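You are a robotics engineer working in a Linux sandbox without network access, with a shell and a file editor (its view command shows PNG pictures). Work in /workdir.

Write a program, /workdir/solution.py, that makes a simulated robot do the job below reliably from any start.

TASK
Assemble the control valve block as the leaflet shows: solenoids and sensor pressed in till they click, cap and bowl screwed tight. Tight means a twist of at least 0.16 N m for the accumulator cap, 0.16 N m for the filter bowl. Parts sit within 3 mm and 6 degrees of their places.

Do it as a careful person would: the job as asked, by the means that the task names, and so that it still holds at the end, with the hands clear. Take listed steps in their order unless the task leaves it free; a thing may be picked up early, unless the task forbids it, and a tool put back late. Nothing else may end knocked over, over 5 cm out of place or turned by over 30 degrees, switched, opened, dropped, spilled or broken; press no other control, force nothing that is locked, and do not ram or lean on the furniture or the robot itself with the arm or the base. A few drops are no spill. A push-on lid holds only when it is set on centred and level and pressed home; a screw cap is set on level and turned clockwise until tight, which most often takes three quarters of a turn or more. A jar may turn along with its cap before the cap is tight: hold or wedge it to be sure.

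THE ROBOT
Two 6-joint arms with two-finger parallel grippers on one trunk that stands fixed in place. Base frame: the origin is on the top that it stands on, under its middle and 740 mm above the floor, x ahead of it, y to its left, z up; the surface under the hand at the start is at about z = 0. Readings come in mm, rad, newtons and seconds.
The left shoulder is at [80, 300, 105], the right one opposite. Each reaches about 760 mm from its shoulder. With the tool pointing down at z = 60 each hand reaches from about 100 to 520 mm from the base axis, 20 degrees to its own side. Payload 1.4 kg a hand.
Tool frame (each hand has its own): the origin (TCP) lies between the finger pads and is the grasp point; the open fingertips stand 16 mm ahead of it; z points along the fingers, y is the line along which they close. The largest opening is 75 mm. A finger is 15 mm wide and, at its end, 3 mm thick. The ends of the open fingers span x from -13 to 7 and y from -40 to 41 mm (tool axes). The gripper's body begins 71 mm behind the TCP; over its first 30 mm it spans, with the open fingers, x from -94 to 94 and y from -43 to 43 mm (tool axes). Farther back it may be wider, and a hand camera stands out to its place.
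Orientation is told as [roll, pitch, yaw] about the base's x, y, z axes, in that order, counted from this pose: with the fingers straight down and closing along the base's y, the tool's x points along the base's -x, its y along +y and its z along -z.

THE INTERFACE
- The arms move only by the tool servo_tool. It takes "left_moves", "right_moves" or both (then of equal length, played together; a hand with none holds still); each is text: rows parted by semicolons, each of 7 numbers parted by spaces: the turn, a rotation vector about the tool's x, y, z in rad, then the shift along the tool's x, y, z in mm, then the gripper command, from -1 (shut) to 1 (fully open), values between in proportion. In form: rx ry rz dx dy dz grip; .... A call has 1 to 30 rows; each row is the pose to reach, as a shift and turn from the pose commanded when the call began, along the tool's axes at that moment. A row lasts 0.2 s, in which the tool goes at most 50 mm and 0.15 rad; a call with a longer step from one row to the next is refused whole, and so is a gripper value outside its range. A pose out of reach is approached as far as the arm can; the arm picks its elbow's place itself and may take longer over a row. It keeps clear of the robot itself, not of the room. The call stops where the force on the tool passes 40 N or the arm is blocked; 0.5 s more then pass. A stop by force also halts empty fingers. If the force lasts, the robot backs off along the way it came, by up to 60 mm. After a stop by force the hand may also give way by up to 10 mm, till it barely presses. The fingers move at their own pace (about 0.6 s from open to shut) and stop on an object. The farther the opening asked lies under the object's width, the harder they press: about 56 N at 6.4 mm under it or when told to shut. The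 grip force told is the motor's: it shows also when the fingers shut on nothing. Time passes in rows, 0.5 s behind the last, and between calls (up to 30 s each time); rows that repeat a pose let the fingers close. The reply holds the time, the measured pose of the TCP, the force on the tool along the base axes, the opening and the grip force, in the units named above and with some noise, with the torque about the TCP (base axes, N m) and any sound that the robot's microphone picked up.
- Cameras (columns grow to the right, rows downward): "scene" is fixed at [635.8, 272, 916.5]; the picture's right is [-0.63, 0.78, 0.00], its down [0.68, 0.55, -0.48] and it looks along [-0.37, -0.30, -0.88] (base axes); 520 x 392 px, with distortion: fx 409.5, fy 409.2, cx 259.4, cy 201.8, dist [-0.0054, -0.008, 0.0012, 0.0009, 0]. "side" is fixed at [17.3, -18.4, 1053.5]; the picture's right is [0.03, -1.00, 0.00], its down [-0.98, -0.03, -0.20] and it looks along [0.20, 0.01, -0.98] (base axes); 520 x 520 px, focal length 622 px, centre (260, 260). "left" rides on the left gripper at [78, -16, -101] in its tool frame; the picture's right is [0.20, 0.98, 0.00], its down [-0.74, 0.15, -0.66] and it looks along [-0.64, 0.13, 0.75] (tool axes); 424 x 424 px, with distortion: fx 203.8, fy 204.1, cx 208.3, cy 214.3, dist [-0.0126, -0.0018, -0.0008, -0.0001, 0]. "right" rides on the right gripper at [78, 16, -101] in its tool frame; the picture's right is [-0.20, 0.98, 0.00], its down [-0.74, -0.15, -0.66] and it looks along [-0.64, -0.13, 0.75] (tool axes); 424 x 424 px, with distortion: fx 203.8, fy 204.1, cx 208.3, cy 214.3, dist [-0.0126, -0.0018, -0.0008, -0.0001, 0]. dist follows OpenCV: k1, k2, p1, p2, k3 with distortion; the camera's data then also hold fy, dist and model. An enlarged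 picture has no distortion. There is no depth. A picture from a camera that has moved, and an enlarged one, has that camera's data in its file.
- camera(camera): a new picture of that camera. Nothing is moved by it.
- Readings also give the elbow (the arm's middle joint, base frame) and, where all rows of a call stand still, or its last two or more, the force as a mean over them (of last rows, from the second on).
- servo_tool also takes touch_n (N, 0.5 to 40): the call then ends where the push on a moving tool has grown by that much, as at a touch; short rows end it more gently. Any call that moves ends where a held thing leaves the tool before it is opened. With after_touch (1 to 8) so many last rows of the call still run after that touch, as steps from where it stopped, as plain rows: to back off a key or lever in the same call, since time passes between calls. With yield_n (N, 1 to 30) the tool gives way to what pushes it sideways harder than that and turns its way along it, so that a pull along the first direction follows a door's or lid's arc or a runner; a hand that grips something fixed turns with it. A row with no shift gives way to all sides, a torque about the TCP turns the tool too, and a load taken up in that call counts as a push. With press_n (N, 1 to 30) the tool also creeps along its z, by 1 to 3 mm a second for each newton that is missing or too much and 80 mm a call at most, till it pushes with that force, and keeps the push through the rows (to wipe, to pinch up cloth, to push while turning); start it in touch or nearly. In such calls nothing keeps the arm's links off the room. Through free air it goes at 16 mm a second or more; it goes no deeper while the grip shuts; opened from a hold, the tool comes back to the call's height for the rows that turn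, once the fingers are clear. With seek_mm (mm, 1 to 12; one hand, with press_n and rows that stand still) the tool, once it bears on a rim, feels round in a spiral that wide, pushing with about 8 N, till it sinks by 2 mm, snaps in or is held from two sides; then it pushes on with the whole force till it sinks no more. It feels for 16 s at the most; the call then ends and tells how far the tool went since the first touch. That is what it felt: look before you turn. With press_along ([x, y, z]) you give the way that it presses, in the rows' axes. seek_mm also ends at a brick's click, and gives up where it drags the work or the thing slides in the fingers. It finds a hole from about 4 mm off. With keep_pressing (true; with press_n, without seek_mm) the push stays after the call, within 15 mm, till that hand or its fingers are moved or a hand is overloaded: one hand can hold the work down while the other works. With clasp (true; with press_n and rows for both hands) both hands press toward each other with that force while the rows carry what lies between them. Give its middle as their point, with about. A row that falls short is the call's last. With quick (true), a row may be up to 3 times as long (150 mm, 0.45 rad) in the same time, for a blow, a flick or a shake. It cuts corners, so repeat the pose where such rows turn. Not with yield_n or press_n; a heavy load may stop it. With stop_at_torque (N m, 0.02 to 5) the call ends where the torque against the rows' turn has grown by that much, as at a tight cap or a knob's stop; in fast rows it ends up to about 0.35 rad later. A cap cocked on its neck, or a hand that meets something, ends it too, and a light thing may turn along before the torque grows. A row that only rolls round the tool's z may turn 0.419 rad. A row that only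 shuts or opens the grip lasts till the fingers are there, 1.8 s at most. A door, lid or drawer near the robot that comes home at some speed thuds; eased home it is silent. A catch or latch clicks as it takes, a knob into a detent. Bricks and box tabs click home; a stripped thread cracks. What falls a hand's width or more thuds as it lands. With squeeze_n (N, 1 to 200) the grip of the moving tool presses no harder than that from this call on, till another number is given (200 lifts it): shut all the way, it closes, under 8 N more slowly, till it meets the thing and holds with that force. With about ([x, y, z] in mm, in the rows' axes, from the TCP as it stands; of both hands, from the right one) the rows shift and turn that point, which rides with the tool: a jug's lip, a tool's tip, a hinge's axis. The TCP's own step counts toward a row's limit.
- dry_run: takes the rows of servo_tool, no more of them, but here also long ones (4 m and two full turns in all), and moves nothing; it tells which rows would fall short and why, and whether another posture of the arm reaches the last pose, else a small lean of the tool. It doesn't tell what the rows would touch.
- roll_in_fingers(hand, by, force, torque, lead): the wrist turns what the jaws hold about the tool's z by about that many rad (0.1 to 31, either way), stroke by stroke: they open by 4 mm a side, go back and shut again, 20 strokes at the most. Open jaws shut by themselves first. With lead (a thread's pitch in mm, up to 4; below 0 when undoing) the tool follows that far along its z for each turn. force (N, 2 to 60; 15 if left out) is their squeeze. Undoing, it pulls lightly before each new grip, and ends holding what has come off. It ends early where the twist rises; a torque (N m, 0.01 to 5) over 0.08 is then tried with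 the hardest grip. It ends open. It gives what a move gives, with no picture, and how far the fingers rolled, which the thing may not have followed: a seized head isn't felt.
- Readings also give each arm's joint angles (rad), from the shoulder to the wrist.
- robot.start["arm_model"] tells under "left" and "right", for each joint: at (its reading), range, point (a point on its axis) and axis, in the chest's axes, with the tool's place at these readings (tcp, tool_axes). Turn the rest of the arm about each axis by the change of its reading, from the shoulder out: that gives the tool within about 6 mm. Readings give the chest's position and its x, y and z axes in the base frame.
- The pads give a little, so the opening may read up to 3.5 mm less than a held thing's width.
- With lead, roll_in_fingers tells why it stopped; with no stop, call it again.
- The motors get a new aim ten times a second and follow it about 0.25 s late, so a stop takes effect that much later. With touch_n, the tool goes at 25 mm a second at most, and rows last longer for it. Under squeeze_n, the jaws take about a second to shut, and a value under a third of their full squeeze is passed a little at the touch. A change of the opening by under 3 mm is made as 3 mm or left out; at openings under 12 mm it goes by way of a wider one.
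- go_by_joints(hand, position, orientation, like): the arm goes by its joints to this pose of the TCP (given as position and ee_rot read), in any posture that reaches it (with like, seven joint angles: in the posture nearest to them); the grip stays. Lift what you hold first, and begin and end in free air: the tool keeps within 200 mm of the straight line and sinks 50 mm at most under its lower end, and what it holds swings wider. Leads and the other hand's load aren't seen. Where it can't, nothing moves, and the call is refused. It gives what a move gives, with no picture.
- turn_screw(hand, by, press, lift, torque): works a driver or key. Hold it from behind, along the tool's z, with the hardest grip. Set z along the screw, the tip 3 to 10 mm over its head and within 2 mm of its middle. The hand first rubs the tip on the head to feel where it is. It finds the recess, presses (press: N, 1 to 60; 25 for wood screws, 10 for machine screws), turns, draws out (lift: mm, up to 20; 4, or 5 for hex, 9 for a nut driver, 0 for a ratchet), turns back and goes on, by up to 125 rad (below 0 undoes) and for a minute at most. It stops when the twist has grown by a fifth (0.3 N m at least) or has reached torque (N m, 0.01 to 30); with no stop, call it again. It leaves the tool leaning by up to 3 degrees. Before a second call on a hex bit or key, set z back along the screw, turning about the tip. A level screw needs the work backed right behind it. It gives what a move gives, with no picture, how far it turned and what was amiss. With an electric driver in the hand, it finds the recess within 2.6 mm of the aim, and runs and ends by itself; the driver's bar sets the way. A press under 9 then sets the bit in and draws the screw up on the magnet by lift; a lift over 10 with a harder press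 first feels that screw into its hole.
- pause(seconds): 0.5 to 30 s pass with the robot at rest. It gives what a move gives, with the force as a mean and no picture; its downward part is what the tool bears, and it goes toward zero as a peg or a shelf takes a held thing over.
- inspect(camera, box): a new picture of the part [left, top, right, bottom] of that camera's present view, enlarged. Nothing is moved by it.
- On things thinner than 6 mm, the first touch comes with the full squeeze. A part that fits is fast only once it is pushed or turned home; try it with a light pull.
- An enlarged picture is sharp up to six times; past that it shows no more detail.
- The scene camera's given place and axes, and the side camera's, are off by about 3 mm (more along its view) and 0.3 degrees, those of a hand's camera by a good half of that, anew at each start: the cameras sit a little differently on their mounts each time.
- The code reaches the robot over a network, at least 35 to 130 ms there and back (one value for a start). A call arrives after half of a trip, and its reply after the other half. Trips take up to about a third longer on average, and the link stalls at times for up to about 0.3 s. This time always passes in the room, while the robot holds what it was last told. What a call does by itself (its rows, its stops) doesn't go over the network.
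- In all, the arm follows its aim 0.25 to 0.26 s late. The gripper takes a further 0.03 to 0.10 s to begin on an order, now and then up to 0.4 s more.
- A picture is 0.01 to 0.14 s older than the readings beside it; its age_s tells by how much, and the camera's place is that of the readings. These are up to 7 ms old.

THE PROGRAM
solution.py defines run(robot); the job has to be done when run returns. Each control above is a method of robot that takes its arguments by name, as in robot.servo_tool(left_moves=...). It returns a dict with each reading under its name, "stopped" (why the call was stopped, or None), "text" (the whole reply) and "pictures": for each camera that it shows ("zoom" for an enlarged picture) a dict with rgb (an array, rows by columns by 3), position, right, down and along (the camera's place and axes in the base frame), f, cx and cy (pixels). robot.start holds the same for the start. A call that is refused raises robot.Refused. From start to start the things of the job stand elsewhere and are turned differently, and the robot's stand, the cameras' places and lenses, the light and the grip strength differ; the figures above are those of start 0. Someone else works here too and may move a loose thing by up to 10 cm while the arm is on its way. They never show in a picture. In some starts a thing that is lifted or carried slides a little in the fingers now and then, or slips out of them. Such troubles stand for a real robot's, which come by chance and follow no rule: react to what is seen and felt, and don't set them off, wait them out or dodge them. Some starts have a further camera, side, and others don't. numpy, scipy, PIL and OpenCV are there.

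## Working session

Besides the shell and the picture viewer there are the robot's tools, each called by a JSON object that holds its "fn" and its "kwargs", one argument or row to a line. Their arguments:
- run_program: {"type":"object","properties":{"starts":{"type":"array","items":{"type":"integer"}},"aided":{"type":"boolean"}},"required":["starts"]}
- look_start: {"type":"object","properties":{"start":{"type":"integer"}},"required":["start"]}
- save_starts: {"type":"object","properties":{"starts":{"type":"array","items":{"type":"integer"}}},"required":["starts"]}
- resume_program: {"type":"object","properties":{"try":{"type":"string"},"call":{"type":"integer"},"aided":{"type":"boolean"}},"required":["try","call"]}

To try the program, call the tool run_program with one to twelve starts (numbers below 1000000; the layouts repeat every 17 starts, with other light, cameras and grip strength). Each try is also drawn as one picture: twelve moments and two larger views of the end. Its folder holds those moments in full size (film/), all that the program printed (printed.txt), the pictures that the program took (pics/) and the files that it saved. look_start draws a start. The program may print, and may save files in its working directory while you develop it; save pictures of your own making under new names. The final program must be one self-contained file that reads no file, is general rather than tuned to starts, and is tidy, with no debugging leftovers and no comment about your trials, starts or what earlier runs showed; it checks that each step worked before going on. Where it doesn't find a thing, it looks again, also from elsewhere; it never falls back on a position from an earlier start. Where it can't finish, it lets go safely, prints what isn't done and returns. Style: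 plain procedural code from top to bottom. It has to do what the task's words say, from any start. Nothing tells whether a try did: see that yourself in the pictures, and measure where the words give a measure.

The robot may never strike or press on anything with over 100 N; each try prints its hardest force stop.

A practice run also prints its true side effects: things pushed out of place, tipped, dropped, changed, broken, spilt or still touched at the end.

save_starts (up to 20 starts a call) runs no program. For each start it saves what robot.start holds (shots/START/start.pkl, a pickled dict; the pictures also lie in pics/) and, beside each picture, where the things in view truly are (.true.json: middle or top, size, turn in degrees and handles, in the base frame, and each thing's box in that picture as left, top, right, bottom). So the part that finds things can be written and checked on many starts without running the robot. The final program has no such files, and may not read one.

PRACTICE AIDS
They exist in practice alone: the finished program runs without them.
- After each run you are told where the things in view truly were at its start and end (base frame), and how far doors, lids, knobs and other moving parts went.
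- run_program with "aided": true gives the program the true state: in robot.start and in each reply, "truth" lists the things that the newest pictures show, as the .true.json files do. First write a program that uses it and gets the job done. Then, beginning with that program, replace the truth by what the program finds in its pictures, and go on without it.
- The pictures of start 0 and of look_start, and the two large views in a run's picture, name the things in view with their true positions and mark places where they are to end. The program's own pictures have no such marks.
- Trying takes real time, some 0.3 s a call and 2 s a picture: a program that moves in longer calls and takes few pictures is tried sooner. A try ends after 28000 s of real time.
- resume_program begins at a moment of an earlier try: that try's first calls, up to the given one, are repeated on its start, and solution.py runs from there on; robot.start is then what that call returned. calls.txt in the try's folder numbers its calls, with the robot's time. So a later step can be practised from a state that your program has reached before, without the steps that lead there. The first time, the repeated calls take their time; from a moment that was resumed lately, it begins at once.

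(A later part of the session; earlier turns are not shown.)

{"fn": "run_program", "kwargs": {
  "starts": [74,63,52,53,55,59,61,62,64,66,67,54]
}}

```text
start 74: the program ran to its end; ended at 1373 s after 940 calls; force stops 0; side effects: none; picture: runs/029_start74/film.png
truly, at the start (base frame, mm): green valve spool middle [373.0, -29.0, 28.0], turned 106.0 degrees; red valve spool middle [210.0, 225.0, 32.0], turned -90.0 degrees; blue valve spool middle [154.0, 59.0, 28.0], turned 123.0 degrees; yellow valve spool middle [210.0, 185.0, 32.0], turned -90.0 degrees; accumulator piston middle [382.0, -189.0, 17.0], turned -16.0 degrees; filter cartridge middle [356.0, 70.0, 23.0], turned 48.0 degrees; shift solenoid middle [213.0, -439.0, 27.0], turned 33.0 degrees; shift solenoid middle [372.0, -107.0, 27.0], turned 106.0 degrees; shift solenoid middle [70.0, -131.0, 27.0], turned 172.0 degrees; shift solenoid middle [223.0, -310.0, 27.0], turned -68.0 degrees; accumulator cap middle [92.0, 79.0, 14.0], turned -29.0 degrees; filter bowl middle [350.0, 185.0, 26.0], turned -160.0 degrees; pressure sensor middle [127.0, -250.0, 22.0], turned 3.0 degrees; leaflet middle [563.0, -163.0, 133.0], turned -105.0 degrees; small seal box middle [585.0, -520.0, 24.0], turned -92.0 degrees; small seal bin middle [603.0, -520.0, 38.0], turned -91.0 degrees
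truly, at the end (base frame, mm): green valve spool middle [228.0, -19.0, 44.0], turned 89.0 degrees; red valve spool middle [228.0, -73.0, 44.0], turned -156.0 degrees; blue valve spool middle [228.0, -127.0, 44.0], turned 78.0 degrees; yellow valve spool middle [228.0, -181.0, 44.0], turned -126.0 degrees; accumulator piston middle [290.0, -25.0, 61.0], turned 16.0 degrees; filter cartridge middle [290.0, -108.0, 79.0], turned 51.0 degrees; shift solenoid middle [228.0, -181.0, 77.0], turned 160.0 degrees; shift solenoid middle [228.0, -19.0, 77.0], turned 147.0 degrees; shift solenoid middle [228.0, -73.0, 77.0], turned -177.0 degrees; shift solenoid middle [228.0, -127.0, 77.0], turned 14.0 degrees; accumulator cap middle [290.0, -25.0, 70.0], turned 73.0 degrees; filter bowl middle [290.0, -108.0, 82.0], turned 159.0 degrees; pressure sensor middle [290.0, -182.0, 66.0], turned -6.0 degrees; small seal box middle [585.0, -520.0, 24.0], turned -92.0 degrees; small seal bin middle [603.0, -520.0, 38.0], turned -91.0 degrees; small plug box middle [585.0, -650.0, 24.0], turned -90.0 degrees
Trouble: the right hand is held up
Trouble: the right hand is held up
All parts are fitted.

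start 63: the program ran to its end; ended at 1198 s after 913 calls; force stops 2, the hardest at 55 N; side effects: none; picture: runs/029_start63/film.png
truly, at the start (base frame, mm): green valve spool middle [415.0, -155.0, 28.0], turned -47.0 degrees; red valve spool middle [260.0, 175.0, 32.0], turned -90.0 degrees; blue valve spool middle [339.0, 106.0, 28.0], turned -38.0 degrees; yellow valve spool middle [260.0, 135.0, 32.0], turned -90.0 degrees; accumulator piston middle [111.0, 185.0, 17.0], turned 35.0 degrees; filter cartridge middle [459.0, 206.0, 23.0], turned 4.0 degrees; shift solenoid middle [125.0, -168.0, 27.0], turned 163.0 degrees; shift solenoid middle [481.0, -398.0, 27.0], turned -70.0 degrees; shift solenoid middle [169.0, -434.0, 27.0], turned 96.0 degrees; shift solenoid middle [453.0, -234.0, 27.0], turned 59.0 degrees; accumulator cap middle [144.0, 69.0, 14.0], turned 139.0 degrees; filter bowl middle [447.0, 125.0, 26.0], turned 25.0 degrees; pressure sensor middle [251.0, -370.0, 22.0], turned 98.0 degrees; leaflet middle [633.0, -130.0, 133.0], turned -82.0 degrees; small seal box middle [635.0, -570.0, 24.0], turned -92.0 degrees; small seal bin middle [653.0, -570.0, 38.0], turned -91.0 degrees
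truly, at the end (base frame, mm): green valve spool middle [278.0, -69.0, 44.0], turned -23.0 degrees; red valve spool middle [278.0, -123.0, 44.0], turned -117.0 degrees; blue valve spool middle [278.0, -177.0, 44.0], turned -64.0 degrees; yellow valve spool middle [278.0, -231.0, 44.0], turned -137.0 degrees; accumulator piston middle [340.0, -75.0, 61.0], turned -44.0 degrees; filter cartridge middle [340.0, -158.0, 79.0], turned -42.0 degrees; shift solenoid middle [278.0, -69.0, 77.0], turned -174.0 degrees; shift solenoid middle [481.0, -398.0, 27.0], turned -70.0 degrees; shift solenoid middle [160.0, -58.0, 27.0], turned -64.0 degrees; shift solenoid middle [278.0, -123.0, 77.0], turned 90.0 degrees; accumulator cap middle [340.0, -75.0, 70.0], turned 92.0 degrees; filter bowl middle [340.0, -158.0, 82.0], turned 4.0 degrees; pressure sensor middle [340.0, -232.0, 66.0], turned 167.0 degrees; small seal box middle [635.0, -570.0, 24.0], turned -92.0 degrees; small seal bin middle [653.0, -570.0, 38.0], turned -91.0 degrees
Trouble: the solenoid is not where it was
Trouble: the right hand was stopped
Trouble: the right hand is held up
Trouble: the right hand was stopped
Trouble: the right hand is held up
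Not done: solenoid, solenoid

start 52: the program ran to its end; ended at 1112 s after 838 calls; force stops 0; side effects: none; picture: runs/029_start52/film.png
truly, at the start (base frame, mm): green valve spool middle [392.0, 228.0, 28.0], turned 86.0 degrees; red valve spool middle [260.0, 275.0, 32.0], turned -90.0 degrees; blue valve spool middle [181.0, -50.0, 28.0], turned 37.0 degrees; yellow valve spool middle [260.0, 235.0, 32.0], turned -90.0 degrees; accumulator piston middle [440.0, -107.0, 17.0], turned -96.0 degrees; filter cartridge middle [477.0, 26.0, 23.0], turned 7.0 degrees; shift solenoid middle [131.0, -43.0, 27.0], turned 178.0 degrees; shift solenoid middle [186.0, 6.0, 27.0], turned -8.0 degrees; shift solenoid middle [300.0, -247.0, 27.0], turned 148.0 degrees; shift solenoid middle [431.0, -25.0, 27.0], turned 94.0 degrees; accumulator cap middle [154.0, 283.0, 14.0], turned 144.0 degrees; filter bowl middle [126.0, 19.0, 26.0], turned 81.0 degrees; pressure sensor middle [167.0, -238.0, 22.0], turned 153.0 degrees; small seal box middle [635.0, -470.0, 24.0], turned -92.0 degrees; small seal bin middle [653.0, -470.0, 38.0], turned -91.0 degrees; leaflet middle [639.0, 20.0, 133.0], turned -99.0 degrees
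truly, at the end (base frame, mm): green valve spool middle [278.0, 31.0, 44.0], turned 47.0 degrees; red valve spool middle [278.0, -23.0, 44.0], turned -155.0 degrees; blue valve spool middle [278.0, -77.0, 44.0], turned -15.0 degrees; yellow valve spool middle [278.0, -131.0, 44.0], turned -143.0 degrees; accumulator piston middle [340.0, 25.0, 61.0], turned -72.0 degrees; filter cartridge middle [340.0, -58.0, 79.0], turned 9.0 degrees; shift solenoid middle [78.0, 33.0, 14.0], turned -144.0 degrees; shift solenoid middle [278.0, 31.0, 77.0], turned 8.0 degrees; shift solenoid middle [278.0, -77.0, 77.0], turned -170.0 degrees; shift solenoid middle [278.0, -23.0, 77.0], turned 75.0 degrees; accumulator cap middle [340.0, 25.0, 70.0], turned 146.0 degrees; filter bowl middle [340.0, -58.0, 82.0], turned 115.0 degrees; pressure sensor middle [340.0, -132.0, 66.0], turned 78.0 degrees; small seal box middle [635.0, -470.0, 24.0], turned -92.0 degrees; small plug box middle [635.0, -600.0, 24.0], turned -90.0 degrees; small seal bin middle [653.0, -470.0, 38.0], turned -91.0 degrees
Trouble: the solenoid is not where it was
Trouble: the solenoid cannot be reached
Trouble: the solenoid cannot be reached
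Trouble: the solenoid cannot be reached
Trouble: the solenoid cannot be reached
Trouble: the solenoid cannot be reached
Trouble: the solenoid cannot be reached
Trouble: the solenoid cannot be reached
Not done: solenoid

start 53: the program ran to its end; ended at 1220 s after 851 calls; force stops 0; side effects: none; picture: runs/029_start53/film.png
truly, at the start (base frame, mm): green valve spool middle [445.0, 89.0, 28.0], turned -59.0 degrees; red valve spool middle [260.0, 375.0, 32.0], turned -90.0 degrees; blue valve spool middle [336.0, 274.0, 28.0], turned -1.0 degrees; yellow valve spool middle [260.0, 335.0, 32.0], turned -90.0 degrees; accumulator piston middle [178.0, 152.0, 17.0], turned -48.0 degrees; filter cartridge middle [526.0, 359.0, 23.0], turned 41.0 degrees; shift solenoid middle [335.0, -129.0, 27.0], turned -61.0 degrees; shift solenoid middle [432.0, -57.0, 27.0], turned -170.0 degrees; shift solenoid middle [103.0, -43.0, 27.0], turned 63.0 degrees; shift solenoid middle [91.0, -147.0, 27.0], turned 106.0 degrees; accumulator cap middle [442.0, 38.0, 14.0], turned -95.0 degrees; filter bowl middle [335.0, 453.0, 26.0], turned 145.0 degrees; pressure sensor middle [179.0, 41.0, 22.0], turned 3.0 degrees; small seal box middle [635.0, -370.0, 24.0], turned -92.0 degrees; small seal bin middle [653.0, -370.0, 38.0], turned -91.0 degrees; leaflet middle [594.0, -27.0, 133.0], turned -87.0 degrees
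truly, at the end (base frame, mm): green valve spool middle [278.0, 131.0, 44.0], turned -67.0 degrees; blue valve spool middle [278.0, 23.0, 44.0], turned -47.0 degrees; yellow valve spool middle [278.0, -31.0, 44.0], turned -157.0 degrees; accumulator piston middle [340.0, 125.0, 61.0], turned -53.0 degrees; shift solenoid middle [278.0, 23.0, 77.0], turned -38.0 degrees; shift solenoid middle [278.0, 131.0, 77.0], turned -121.0 degrees; shift solenoid middle [278.0, 77.0, 77.0], turned -26.0 degrees; shift solenoid middle [278.0, -31.0, 77.0], turned 136.0 degrees; accumulator cap middle [340.0, 125.0, 70.0], turned -41.0 degrees; filter bowl middle [340.0, 42.0, 82.0], turned 73.0 degrees; pressure sensor middle [340.0, -32.0, 66.0], turned -32.0 degrees; small plug box middle [635.0, -500.0, 24.0], turned -90.0 degrees; small seal box middle [635.0, -370.0, 24.0], turned -92.0 degrees; small plug bin middle [653.0, -500.0, 38.0], turned -89.0 degrees
All parts are fitted.

start 55: the program ran to its end; ended at 1376 s after 945 calls; force stops 1, the hardest at 43 N; side effects: none; picture: runs/029_start55/film.png
truly, at the start (base frame, mm): green valve spool middle [170.0, 249.0, 28.0], turned 70.0 degrees; red valve spool middle [260.0, 275.0, 32.0], turned -90.0 degrees; blue valve spool middle [155.0, -32.0, 28.0], turned 36.0 degrees; yellow valve spool middle [260.0, 235.0, 32.0], turned -90.0 degrees; accumulator piston middle [442.0, 199.0, 17.0], turned 94.0 degrees; filter cartridge middle [247.0, 341.0, 23.0], turned -48.0 degrees; shift solenoid middle [222.0, -175.0, 27.0], turned -9.0 degrees; shift solenoid middle [481.0, -278.0, 27.0], turned -169.0 degrees; shift solenoid middle [408.0, -387.0, 27.0], turned -29.0 degrees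; shift solenoid middle [450.0, -94.0, 27.0], turned -9.0 degrees; accumulator cap middle [185.0, 23.0, 14.0], turned -153.0 degrees; filter bowl middle [449.0, 321.0, 26.0], turned 167.0 degrees; pressure sensor middle [242.0, -353.0, 22.0], turned -98.0 degrees; small seal box middle [635.0, -470.0, 24.0], turned -92.0 degrees; small seal bin middle [653.0, -470.0, 38.0], turned -91.0 degrees; leaflet middle [609.0, 28.0, 133.0], turned -88.0 degrees
truly, at the end (base frame, mm): green valve spool middle [278.0, 31.0, 44.0], turned -34.0 degrees; red valve spool middle [278.0, -23.0, 44.0], turned -159.0 degrees; blue valve spool middle [278.0, -77.0, 44.0], turned -8.0 degrees; yellow valve spool middle [278.0, -131.0, 44.0], turned -144.0 degrees; accumulator piston middle [340.0, 25.0, 61.0], turned 64.0 degrees; shift solenoid middle [278.0, -23.0, 77.0], turned 33.0 degrees; shift solenoid middle [278.0, -77.0, 77.0], turned -118.0 degrees; shift solenoid middle [278.0, -131.0, 77.0], turned 48.0 degrees; shift solenoid middle [278.0, 31.0, 77.0], turned 6.0 degrees; accumulator cap middle [340.0, 25.0, 70.0], turned -146.0 degrees; filter bowl middle [340.0, -58.0, 82.0], turned 98.0 degrees; pressure sensor middle [340.0, -132.0, 66.0], turned -17.0 degrees; small seal box middle [635.0, -470.0, 24.0], turned -92.0 degrees; small plug box middle [635.0, -600.0, 24.0], turned -90.0 degrees; small seal bin middle [653.0, -470.0, 38.0], turned -91.0 degrees
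Trouble: the cap slipped out of the fingers
Trouble: the solenoid slipped out of the fingers
All parts are fitted.

start 59: the program ran to its end; ended at 1211 s after 846 calls; force stops 0; side effects: none; picture: runs/029_start59/film.png
truly, at the start (base frame, mm): green valve spool middle [405.0, 198.0, 28.0], turned -21.0 degrees; red valve spool middle [260.0, 275.0, 32.0], turned -90.0 degrees; blue valve spool middle [382.0, 235.0, 28.0], turned 150.0 degrees; yellow valve spool middle [260.0, 235.0, 32.0], turned -90.0 degrees; accumulator piston middle [197.0, 77.0, 17.0], turned -82.0 degrees; filter cartridge middle [423.0, 76.0, 23.0], turned 134.0 degrees; shift solenoid middle [159.0, -49.0, 27.0], turned -168.0 degrees; shift solenoid middle [319.0, -322.0, 27.0], turned -95.0 degrees; shift solenoid middle [228.0, -267.0, 27.0], turned -24.0 degrees; shift solenoid middle [308.0, -260.0, 27.0], turned -173.0 degrees; accumulator cap middle [139.0, 137.0, 14.0], turned -140.0 degrees; filter bowl middle [533.0, 325.0, 26.0], turned -63.0 degrees; pressure sensor middle [384.0, -57.0, 22.0], turned -33.0 degrees; small seal box middle [635.0, -470.0, 24.0], turned -92.0 degrees; small seal bin middle [653.0, -470.0, 38.0], turned -91.0 degrees; leaflet middle [594.0, 0.0, 133.0], turned -82.0 degrees
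truly, at the end (base frame, mm): green valve spool middle [278.0, 31.0, 44.0], turned -37.0 degrees; red valve spool middle [278.0, -23.0, 44.0], turned -155.0 degrees; blue valve spool middle [278.0, -77.0, 44.0], turned 103.0 degrees; yellow valve spool middle [278.0, -131.0, 44.0], turned -136.0 degrees; accumulator piston middle [340.0, 25.0, 61.0], turned -69.0 degrees; filter cartridge middle [340.0, -58.0, 79.0], turned 116.0 degrees; shift solenoid middle [278.0, 31.0, 77.0], turned -146.0 degrees; shift solenoid middle [278.0, -131.0, 77.0], turned -21.0 degrees; shift solenoid middle [278.0, -77.0, 77.0], turned 52.0 degrees; shift solenoid middle [278.0, -23.0, 77.0], turned -124.0 degrees; accumulator cap middle [340.0, 25.0, 70.0], turned -171.0 degrees; filter bowl middle [340.0, -58.0, 82.0], turned -118.0 degrees; pressure sensor middle [340.0, -132.0, 66.0], turned -66.0 degrees; small seal box middle [635.0, -470.0, 24.0], turned -92.0 degrees; small plug box middle [635.0, -600.0, 24.0], turned -90.0 degrees; small seal bin middle [653.0, -470.0, 38.0], turned -91.0 degrees
All parts are fitted.

start 61: the program ran to its end; ended at 901 s after 567 calls; force stops 0; side effects: none; picture: runs/029_start61/film.png
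truly, at the start (base frame, mm): green valve spool middle [232.0, 125.0, 28.0], turned 71.0 degrees; red valve spool middle [260.0, 175.0, 32.0], turned -90.0 degrees; blue valve spool middle [420.0, -9.0, 28.0], turned 155.0 degrees; yellow valve spool middle [260.0, 135.0, 32.0], turned -90.0 degrees; accumulator piston middle [175.0, -98.0, 17.0], turned 144.0 degrees; filter cartridge middle [87.0, 26.0, 23.0], turned -35.0 degrees; shift solenoid middle [161.0, -205.0, 27.0], turned 106.0 degrees; shift solenoid middle [91.0, -455.0, 27.0], turned 106.0 degrees; shift solenoid middle [322.0, -325.0, 27.0], turned -52.0 degrees; shift solenoid middle [376.0, -519.0, 27.0], turned 36.0 degrees; accumulator cap middle [73.0, -95.0, 14.0], turned 4.0 degrees; filter bowl middle [358.0, 110.0, 26.0], turned -156.0 degrees; pressure sensor middle [232.0, -388.0, 22.0], turned -117.0 degrees; leaflet middle [602.0, -66.0, 133.0], turned -78.0 degrees; small seal box middle [635.0, -570.0, 24.0], turned -92.0 degrees; small seal bin middle [653.0, -570.0, 38.0], turned -91.0 degrees
truly, at the end (base frame, mm): green valve spool middle [232.0, 125.0, 28.0], turned 71.0 degrees; red valve spool middle [260.0, 175.0, 32.0], turned -90.0 degrees; blue valve spool middle [420.0, -9.0, 28.0], turned 155.0 degrees; yellow valve spool middle [260.0, 135.0, 32.0], turned -90.0 degrees; accumulator piston middle [340.0, -75.0, 61.0], turned 124.0 degrees; filter cartridge middle [144.0, -59.0, 23.0], turned 88.0 degrees; shift solenoid middle [161.0, -205.0, 27.0], turned 106.0 degrees; shift solenoid middle [524.0, -218.0, 14.0], turned -168.0 degrees; shift solenoid middle [322.0, -325.0, 27.0], turned -52.0 degrees; shift solenoid middle [376.0, -519.0, 27.0], turned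 36.0 degrees; accumulator cap middle [340.0, -75.0, 70.0], turned -87.0 degrees; filter bowl middle [358.0, 110.0, 26.0], turned -156.0 degrees; pressure sensor middle [232.0, -388.0, 22.0], turned -117.0 degrees; small seal box middle [635.0, -570.0, 24.0], turned -92.0 degrees; small seal bin middle [653.0, -570.0, 38.0], turned -91.0 degrees
Trouble: the cartridge does not sit in its place
Trouble: the left hand is held up
Trouble: the right hand is held up
Trouble: the right hand is held up
Trouble: the right hand is held up
Trouble: the right hand is held up
Trouble: the right hand is held up
Not done: cartridge, bowl, sensor, green, red, blue, yellow, solenoid, solenoid, solenoid, solenoid

start 62: the program ran to its end; ended at 1155 s after 837 calls; force stops 0; side effects: none; picture: runs/029_start62/film.png
truly, at the start (base frame, mm): green valve spool middle [195.0, 185.0, 28.0], turned -131.0 degrees; red valve spool middle [260.0, 575.0, 32.0], turned -90.0 degrees; blue valve spool middle [182.0, 335.0, 28.0], turned -13.0 degrees; yellow valve spool middle [260.0, 535.0, 32.0], turned -90.0 degrees; accumulator piston middle [116.0, 417.0, 17.0], turned 49.0 degrees; filter cartridge middle [447.0, 515.0, 23.0], turned -128.0 degrees; shift solenoid middle [285.0, -125.0, 27.0], turned 164.0 degrees; shift solenoid middle [402.0, -43.0, 27.0], turned 59.0 degrees; shift solenoid middle [256.0, -31.0, 27.0], turned -164.0 degrees; shift solenoid middle [281.0, 37.0, 27.0], turned -56.0 degrees; accumulator cap middle [127.0, 185.0, 14.0], turned -120.0 degrees; filter bowl middle [453.0, 382.0, 26.0], turned -97.0 degrees; pressure sensor middle [207.0, 54.0, 22.0], turned -157.0 degrees; leaflet middle [626.0, 251.0, 133.0], turned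 -87.0 degrees; small plug box middle [635.0, -300.0, 24.0], turned -90.0 degrees; small plug bin middle [653.0, -300.0, 38.0], turned -89.0 degrees
truly, at the end (base frame, mm): green valve spool middle [278.0, 331.0, 44.0], turned -116.0 degrees; red valve spool middle [278.0, 277.0, 44.0], turned -147.0 degrees; yellow valve spool middle [278.0, 169.0, 44.0], turned -171.0 degrees; accumulator piston middle [340.0, 325.0, 61.0], turned -45.0 degrees; filter cartridge middle [340.0, 242.0, 79.0], turned -169.0 degrees; shift solenoid middle [278.0, 169.0, 77.0], turned 156.0 degrees; shift solenoid middle [278.0, 223.0, 77.0], turned 160.0 degrees; shift solenoid middle [278.0, 277.0, 77.0], turned -43.0 degrees; shift solenoid middle [278.0, 331.0, 77.0], turned -6.0 degrees; accumulator cap middle [340.0, 325.0, 70.0], turned -107.0 degrees; filter bowl middle [340.0, 242.0, 82.0], turned -95.0 degrees; pressure sensor middle [340.0, 168.0, 66.0], turned -123.0 degrees; leaflet middle [626.0, 251.0, 133.0], turned -87.0 degrees; small plug box middle [635.0, -300.0, 24.0], turned -90.0 degrees
All parts are fitted.

start 64: the program ran to its end; ended at 1214 s after 875 calls; force stops 0; side effects: none; picture: runs/029_start64/film.png
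truly, at the start (base frame, mm): green valve spool middle [404.0, 234.0, 28.0], turned 156.0 degrees; red valve spool middle [260.0, 275.0, 32.0], turned -90.0 degrees; blue valve spool middle [125.0, 207.0, 28.0], turned -13.0 degrees; yellow valve spool middle [260.0, 235.0, 32.0], turned -90.0 degrees; accumulator piston middle [427.0, -110.0, 17.0], turned 8.0 degrees; filter cartridge middle [464.0, -58.0, 23.0], turned 88.0 degrees; shift solenoid middle [113.0, -98.0, 27.0], turned -136.0 degrees; shift solenoid middle [460.0, -352.0, 27.0], turned -33.0 degrees; shift solenoid middle [152.0, 11.0, 27.0], turned -172.0 degrees; shift solenoid middle [164.0, -62.0, 27.0], turned -95.0 degrees; accumulator cap middle [377.0, 285.0, 14.0], turned -66.0 degrees; filter bowl middle [200.0, 203.0, 26.0], turned -12.0 degrees; pressure sensor middle [416.0, -64.0, 22.0], turned -41.0 degrees; small seal box middle [635.0, -470.0, 24.0], turned -92.0 degrees; leaflet middle [623.0, -63.0, 133.0], turned -83.0 degrees; small seal bin middle [653.0, -470.0, 38.0], turned -91.0 degrees
truly, at the end (base frame, mm): green valve spool middle [278.0, 31.0, 44.0], turned 117.0 degrees; red valve spool middle [278.0, -23.0, 44.0], turned -124.0 degrees; blue valve spool middle [278.0, -77.0, 44.0], turned -77.0 degrees; yellow valve spool middle [278.0, -131.0, 44.0], turned -153.0 degrees; accumulator piston middle [340.0, 25.0, 61.0], turned 37.0 degrees; filter cartridge middle [340.0, -58.0, 79.0], turned 97.0 degrees; shift solenoid middle [278.0, -77.0, 77.0], turned -133.0 degrees; shift solenoid middle [278.0, -131.0, 77.0], turned 37.0 degrees; shift solenoid middle [278.0, 31.0, 77.0], turned -151.0 degrees; shift solenoid middle [278.0, -23.0, 77.0], turned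 -102.0 degrees; accumulator cap middle [340.0, 25.0, 70.0], turned -83.0 degrees; filter bowl middle [340.0, -58.0, 82.0], turned -21.0 degrees; pressure sensor middle [340.0, -132.0, 66.0], turned -52.0 degrees; small seal box middle [635.0, -470.0, 24.0], turned -92.0 degrees; small plug box middle [635.0, -600.0, 24.0], turned -90.0 degrees; small seal bin middle [653.0, -470.0, 38.0], turned -91.0 degrees
Trouble: the piston is not where it was
All parts are fitted.

start 66: the program ran to its end; ended at 1238 s after 852 calls; force stops 0; side effects: none; picture: runs/029_start66/film.png
truly, at the start (base frame, mm): red valve spool middle [260.0, 375.0, 32.0], turned -90.0 degrees; blue valve spool middle [328.0, -152.0, 28.0], turned -7.0 degrees; yellow valve spool middle [260.0, 335.0, 32.0], turned -90.0 degrees; accumulator piston middle [353.0, 249.0, 17.0], turned 99.0 degrees; filter cartridge middle [458.0, 50.0, 23.0], turned 0.0 degrees; shift solenoid middle [201.0, 88.0, 27.0], turned -53.0 degrees; shift solenoid middle [310.0, -102.0, 27.0], turned -165.0 degrees; shift solenoid middle [112.0, -143.0, 27.0], turned 110.0 degrees; shift solenoid middle [462.0, -219.0, 27.0], turned -39.0 degrees; accumulator cap middle [433.0, 355.0, 14.0], turned 0.0 degrees; filter bowl middle [453.0, 144.0, 26.0], turned 33.0 degrees; pressure sensor middle [233.0, 2.0, 22.0], turned -46.0 degrees; small seal box middle [635.0, -370.0, 24.0], turned -92.0 degrees; small seal bin middle [653.0, -370.0, 38.0], turned -91.0 degrees; small plug bin middle [653.0, -500.0, 38.0], turned -89.0 degrees; leaflet middle [603.0, 12.0, 133.0], turned -92.0 degrees
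truly, at the end (base frame, mm): red valve spool middle [278.0, 77.0, 44.0], turned -145.0 degrees; blue valve spool middle [278.0, 23.0, 44.0], turned 45.0 degrees; yellow valve spool middle [278.0, -31.0, 44.0], turned -153.0 degrees; accumulator piston middle [340.0, 125.0, 61.0], turned 77.0 degrees; filter cartridge middle [341.0, 42.0, 79.0], turned 23.0 degrees; shift solenoid middle [278.0, 131.0, 77.0], turned -69.0 degrees; shift solenoid middle [278.0, 77.0, 77.0], turned 164.0 degrees; shift solenoid middle [278.0, 23.0, 77.0], turned 131.0 degrees; shift solenoid middle [278.0, -31.0, 77.0], turned 16.0 degrees; accumulator cap middle [340.0, 125.0, 70.0], turned -39.0 degrees; filter bowl middle [340.0, 42.0, 82.0], turned 22.0 degrees; pressure sensor middle [340.0, -32.0, 66.0], turned -1.0 degrees; small plug box middle [635.0, -500.0, 24.0], turned -90.0 degrees; small seal box middle [635.0, -370.0, 24.0], turned -92.0 degrees; small plug bin middle [653.0, -500.0, 38.0], turned -89.0 degrees
All parts are fitted.

start 67: the program ran to its end; ended at 1100 s after 833 calls; force stops 0; side effects: none; picture: runs/029_start67/film.png
truly, at the start (base frame, mm): green valve spool middle [105.0, 457.0, 28.0], turned -83.0 degrees; blue valve spool middle [383.0, 457.0, 28.0], turned 74.0 degrees; yellow valve spool middle [260.0, 435.0, 32.0], turned -90.0 degrees; accumulator piston middle [468.0, 279.0, 17.0], turned -28.0 degrees; filter cartridge middle [150.0, 182.0, 23.0], turned -60.0 degrees; shift solenoid middle [307.0, -185.0, 27.0], turned -173.0 degrees; shift solenoid middle [107.0, 11.0, 27.0], turned 160.0 degrees; shift solenoid middle [340.0, -29.0, 27.0], turned -109.0 degrees; shift solenoid middle [139.0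, -131.0, 27.0], turned -3.0 degrees; accumulator cap middle [373.0, 360.0, 14.0], turned -139.0 degrees; filter bowl middle [167.0, 509.0, 26.0], turned -170.0 degrees; pressure sensor middle [198.0, 14.0, 22.0], turned -146.0 degrees; small seal box middle [635.0, -270.0, 24.0], turned -92.0 degrees; small plug box middle [635.0, -400.0, 24.0], turned -90.0 degrees; small seal bin middle [653.0, -270.0, 38.0], turned -91.0 degrees; small plug bin middle [653.0, -400.0, 38.0], turned -89.0 degrees
truly, at the end (base frame, mm): green valve spool middle [278.0, 231.0, 44.0], turned 148.0 degrees; blue valve spool middle [278.0, 123.0, 44.0], turned -1.0 degrees; yellow valve spool middle [278.0, 69.0, 44.0], turned -170.0 degrees; filter cartridge middle [340.0, 142.0, 79.0], turned -81.0 degrees; shift solenoid middle [278.0, 69.0, 77.0], turned -130.0 degrees; shift solenoid middle [278.0, 177.0, 77.0], turned -122.0 degrees; shift solenoid middle [278.0, 231.0, 77.0], turned -86.0 degrees; shift solenoid middle [278.0, 123.0, 77.0], turned 12.0 degrees; accumulator cap middle [340.0, 225.0, 70.0], turned -165.0 degrees; filter bowl middle [340.0, 142.0, 82.0], turned 97.0 degrees; pressure sensor middle [340.0, 68.0, 66.0], turned -121.0 degrees; small plug box middle [635.0, -400.0, 24.0], turned -90.0 degrees; small plug bin middle [653.0, -400.0, 38.0], turned -89.0 degrees
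All parts are fitted.

start 54: the program ran to its end; ended at 1197 s after 850 calls; force stops 0; side effects: none; picture: runs/029_start54/film.png
truly, at the start (base frame, mm): green valve spool middle [143.0, 198.0, 28.0], turned -107.0 degrees; red valve spool middle [260.0, 475.0, 32.0], turned -90.0 degrees; blue valve spool middle [324.0, 368.0, 28.0], turned 77.0 degrees; yellow valve spool middle [260.0, 435.0, 32.0], turned -90.0 degrees; accumulator piston middle [387.0, 553.0, 17.0], turned 36.0 degrees; filter cartridge middle [186.0, 184.0, 23.0], turned -162.0 degrees; shift solenoid middle [208.0, -140.0, 27.0], turned -77.0 degrees; shift solenoid middle [400.0, 181.0, 27.0], turned 122.0 degrees; shift solenoid middle [305.0, -65.0, 27.0], turned -124.0 degrees; shift solenoid middle [221.0, -50.0, 27.0], turned 155.0 degrees; accumulator cap middle [465.0, 152.0, 14.0], turned 60.0 degrees; filter bowl middle [559.0, 492.0, 26.0], turned -144.0 degrees; pressure sensor middle [446.0, -119.0, 22.0], turned -78.0 degrees; small seal box middle [635.0, -270.0, 24.0], turned -92.0 degrees; small plug box middle [635.0, -400.0, 24.0], turned -90.0 degrees; small seal bin middle [653.0, -270.0, 38.0], turned -91.0 degrees
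truly, at the end (base frame, mm): green valve spool middle [278.0, 231.0, 44.0], turned -117.0 degrees; red valve spool middle [278.0, 177.0, 44.0], turned -164.0 degrees; blue valve spool middle [278.0, 123.0, 44.0], turned 13.0 degrees; yellow valve spool middle [278.0, 69.0, 44.0], turned -169.0 degrees; accumulator piston middle [340.0, 225.0, 61.0], turned -16.0 degrees; filter cartridge middle [340.0, 142.0, 79.0], turned 178.0 degrees; shift solenoid middle [278.0, 69.0, 77.0], turned -78.0 degrees; shift solenoid middle [278.0, 231.0, 77.0], turned 115.0 degrees; shift solenoid middle [278.0, 123.0, 77.0], turned -132.0 degrees; shift solenoid middle [278.0, 177.0, 77.0], turned 156.0 degrees; accumulator cap middle [340.0, 225.0, 70.0], turned 65.0 degrees; filter bowl middle [340.0, 142.0, 82.0], turned 166.0 degrees; pressure sensor middle [340.0, 68.0, 66.0], turned -42.0 degrees; small plug box middle [635.0, -400.0, 24.0], turned -90.0 degrees; small plug bin middle [653.0, -400.0, 38.0], turned -89.0 degrees
All parts are fitted.
```

```bash
cd /workdir; ls; ls runs | tail -20; wc -l src/*.py; for s in 63 52 61; do ls runs/029_start$s* ; done
```

```text
__pycache__
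dev
pics
runs
shots
solution.py
src
start0
023_start46
023_start48
023_start57
024_start0
025_start0
026_start57
027_start57
028_start57
029_start52
029_start53
029_start54
029_start55
029_start59
029_start61
029_start62
029_start63
029_start64
029_start66
029_start67
029_start74
  291 src/a_base.py
  241 src/b_pics.py
  297 src/b_pics2.py
  158 src/c_move.py
  310 src/d_plan.py
  245 src/e_find.py
  392 src/f_work.py
 1934 total
calls.txt
film
film.png
log.pkl
notes.txt
pics
printed.txt
solution.py
state_0.pkl
state_196.pkl
state_353.pkl
state_387.pkl
state_548.pkl
state_57.pkl
state_591.pkl
state_629.pkl
state_669.pkl
state_709.pkl
state_751.pkl
state_799.pkl
state_845.pkl
state_853.pkl
state_855.pkl
state_884.pkl
state_890.pkl
state_896.pkl
state_902.pkl
state_912.pkl
calls.txt
film
film.png
log.pkl
notes.txt
pics
printed.txt
solution.py
state_0.pkl
state_245.pkl
state_281.pkl
state_441.pkl
state_482.pkl
state_50.pkl
state_523.pkl
state_562.pkl
state_605.pkl
state_646.pkl
state_690.pkl
state_699.pkl
state_701.pkl
state_713.pkl
state_715.pkl
state_763.pkl
state_806.pkl
state_810.pkl
state_812.pkl
state_815.pkl
state_817.pkl
state_820.pkl
state_822.pkl
state_825.pkl
state_827.pkl
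state_830.pkl
state_832.pkl
state_835.pkl
state_837.pkl
state_87.pkl
calls.txt
film
film.png
log.pkl
notes.txt
pics
printed.txt
solution.py
state_0.pkl
state_254.pkl
state_289.pkl
state_291.pkl
state_405.pkl
state_419.pkl
state_442.pkl
state_456.pkl
state_478.pkl
state_484.pkl
state_497.pkl
state_518.pkl
state_532.pkl
state_553.pkl
state_566.pkl
state_57.pkl
state_96.pkl
```

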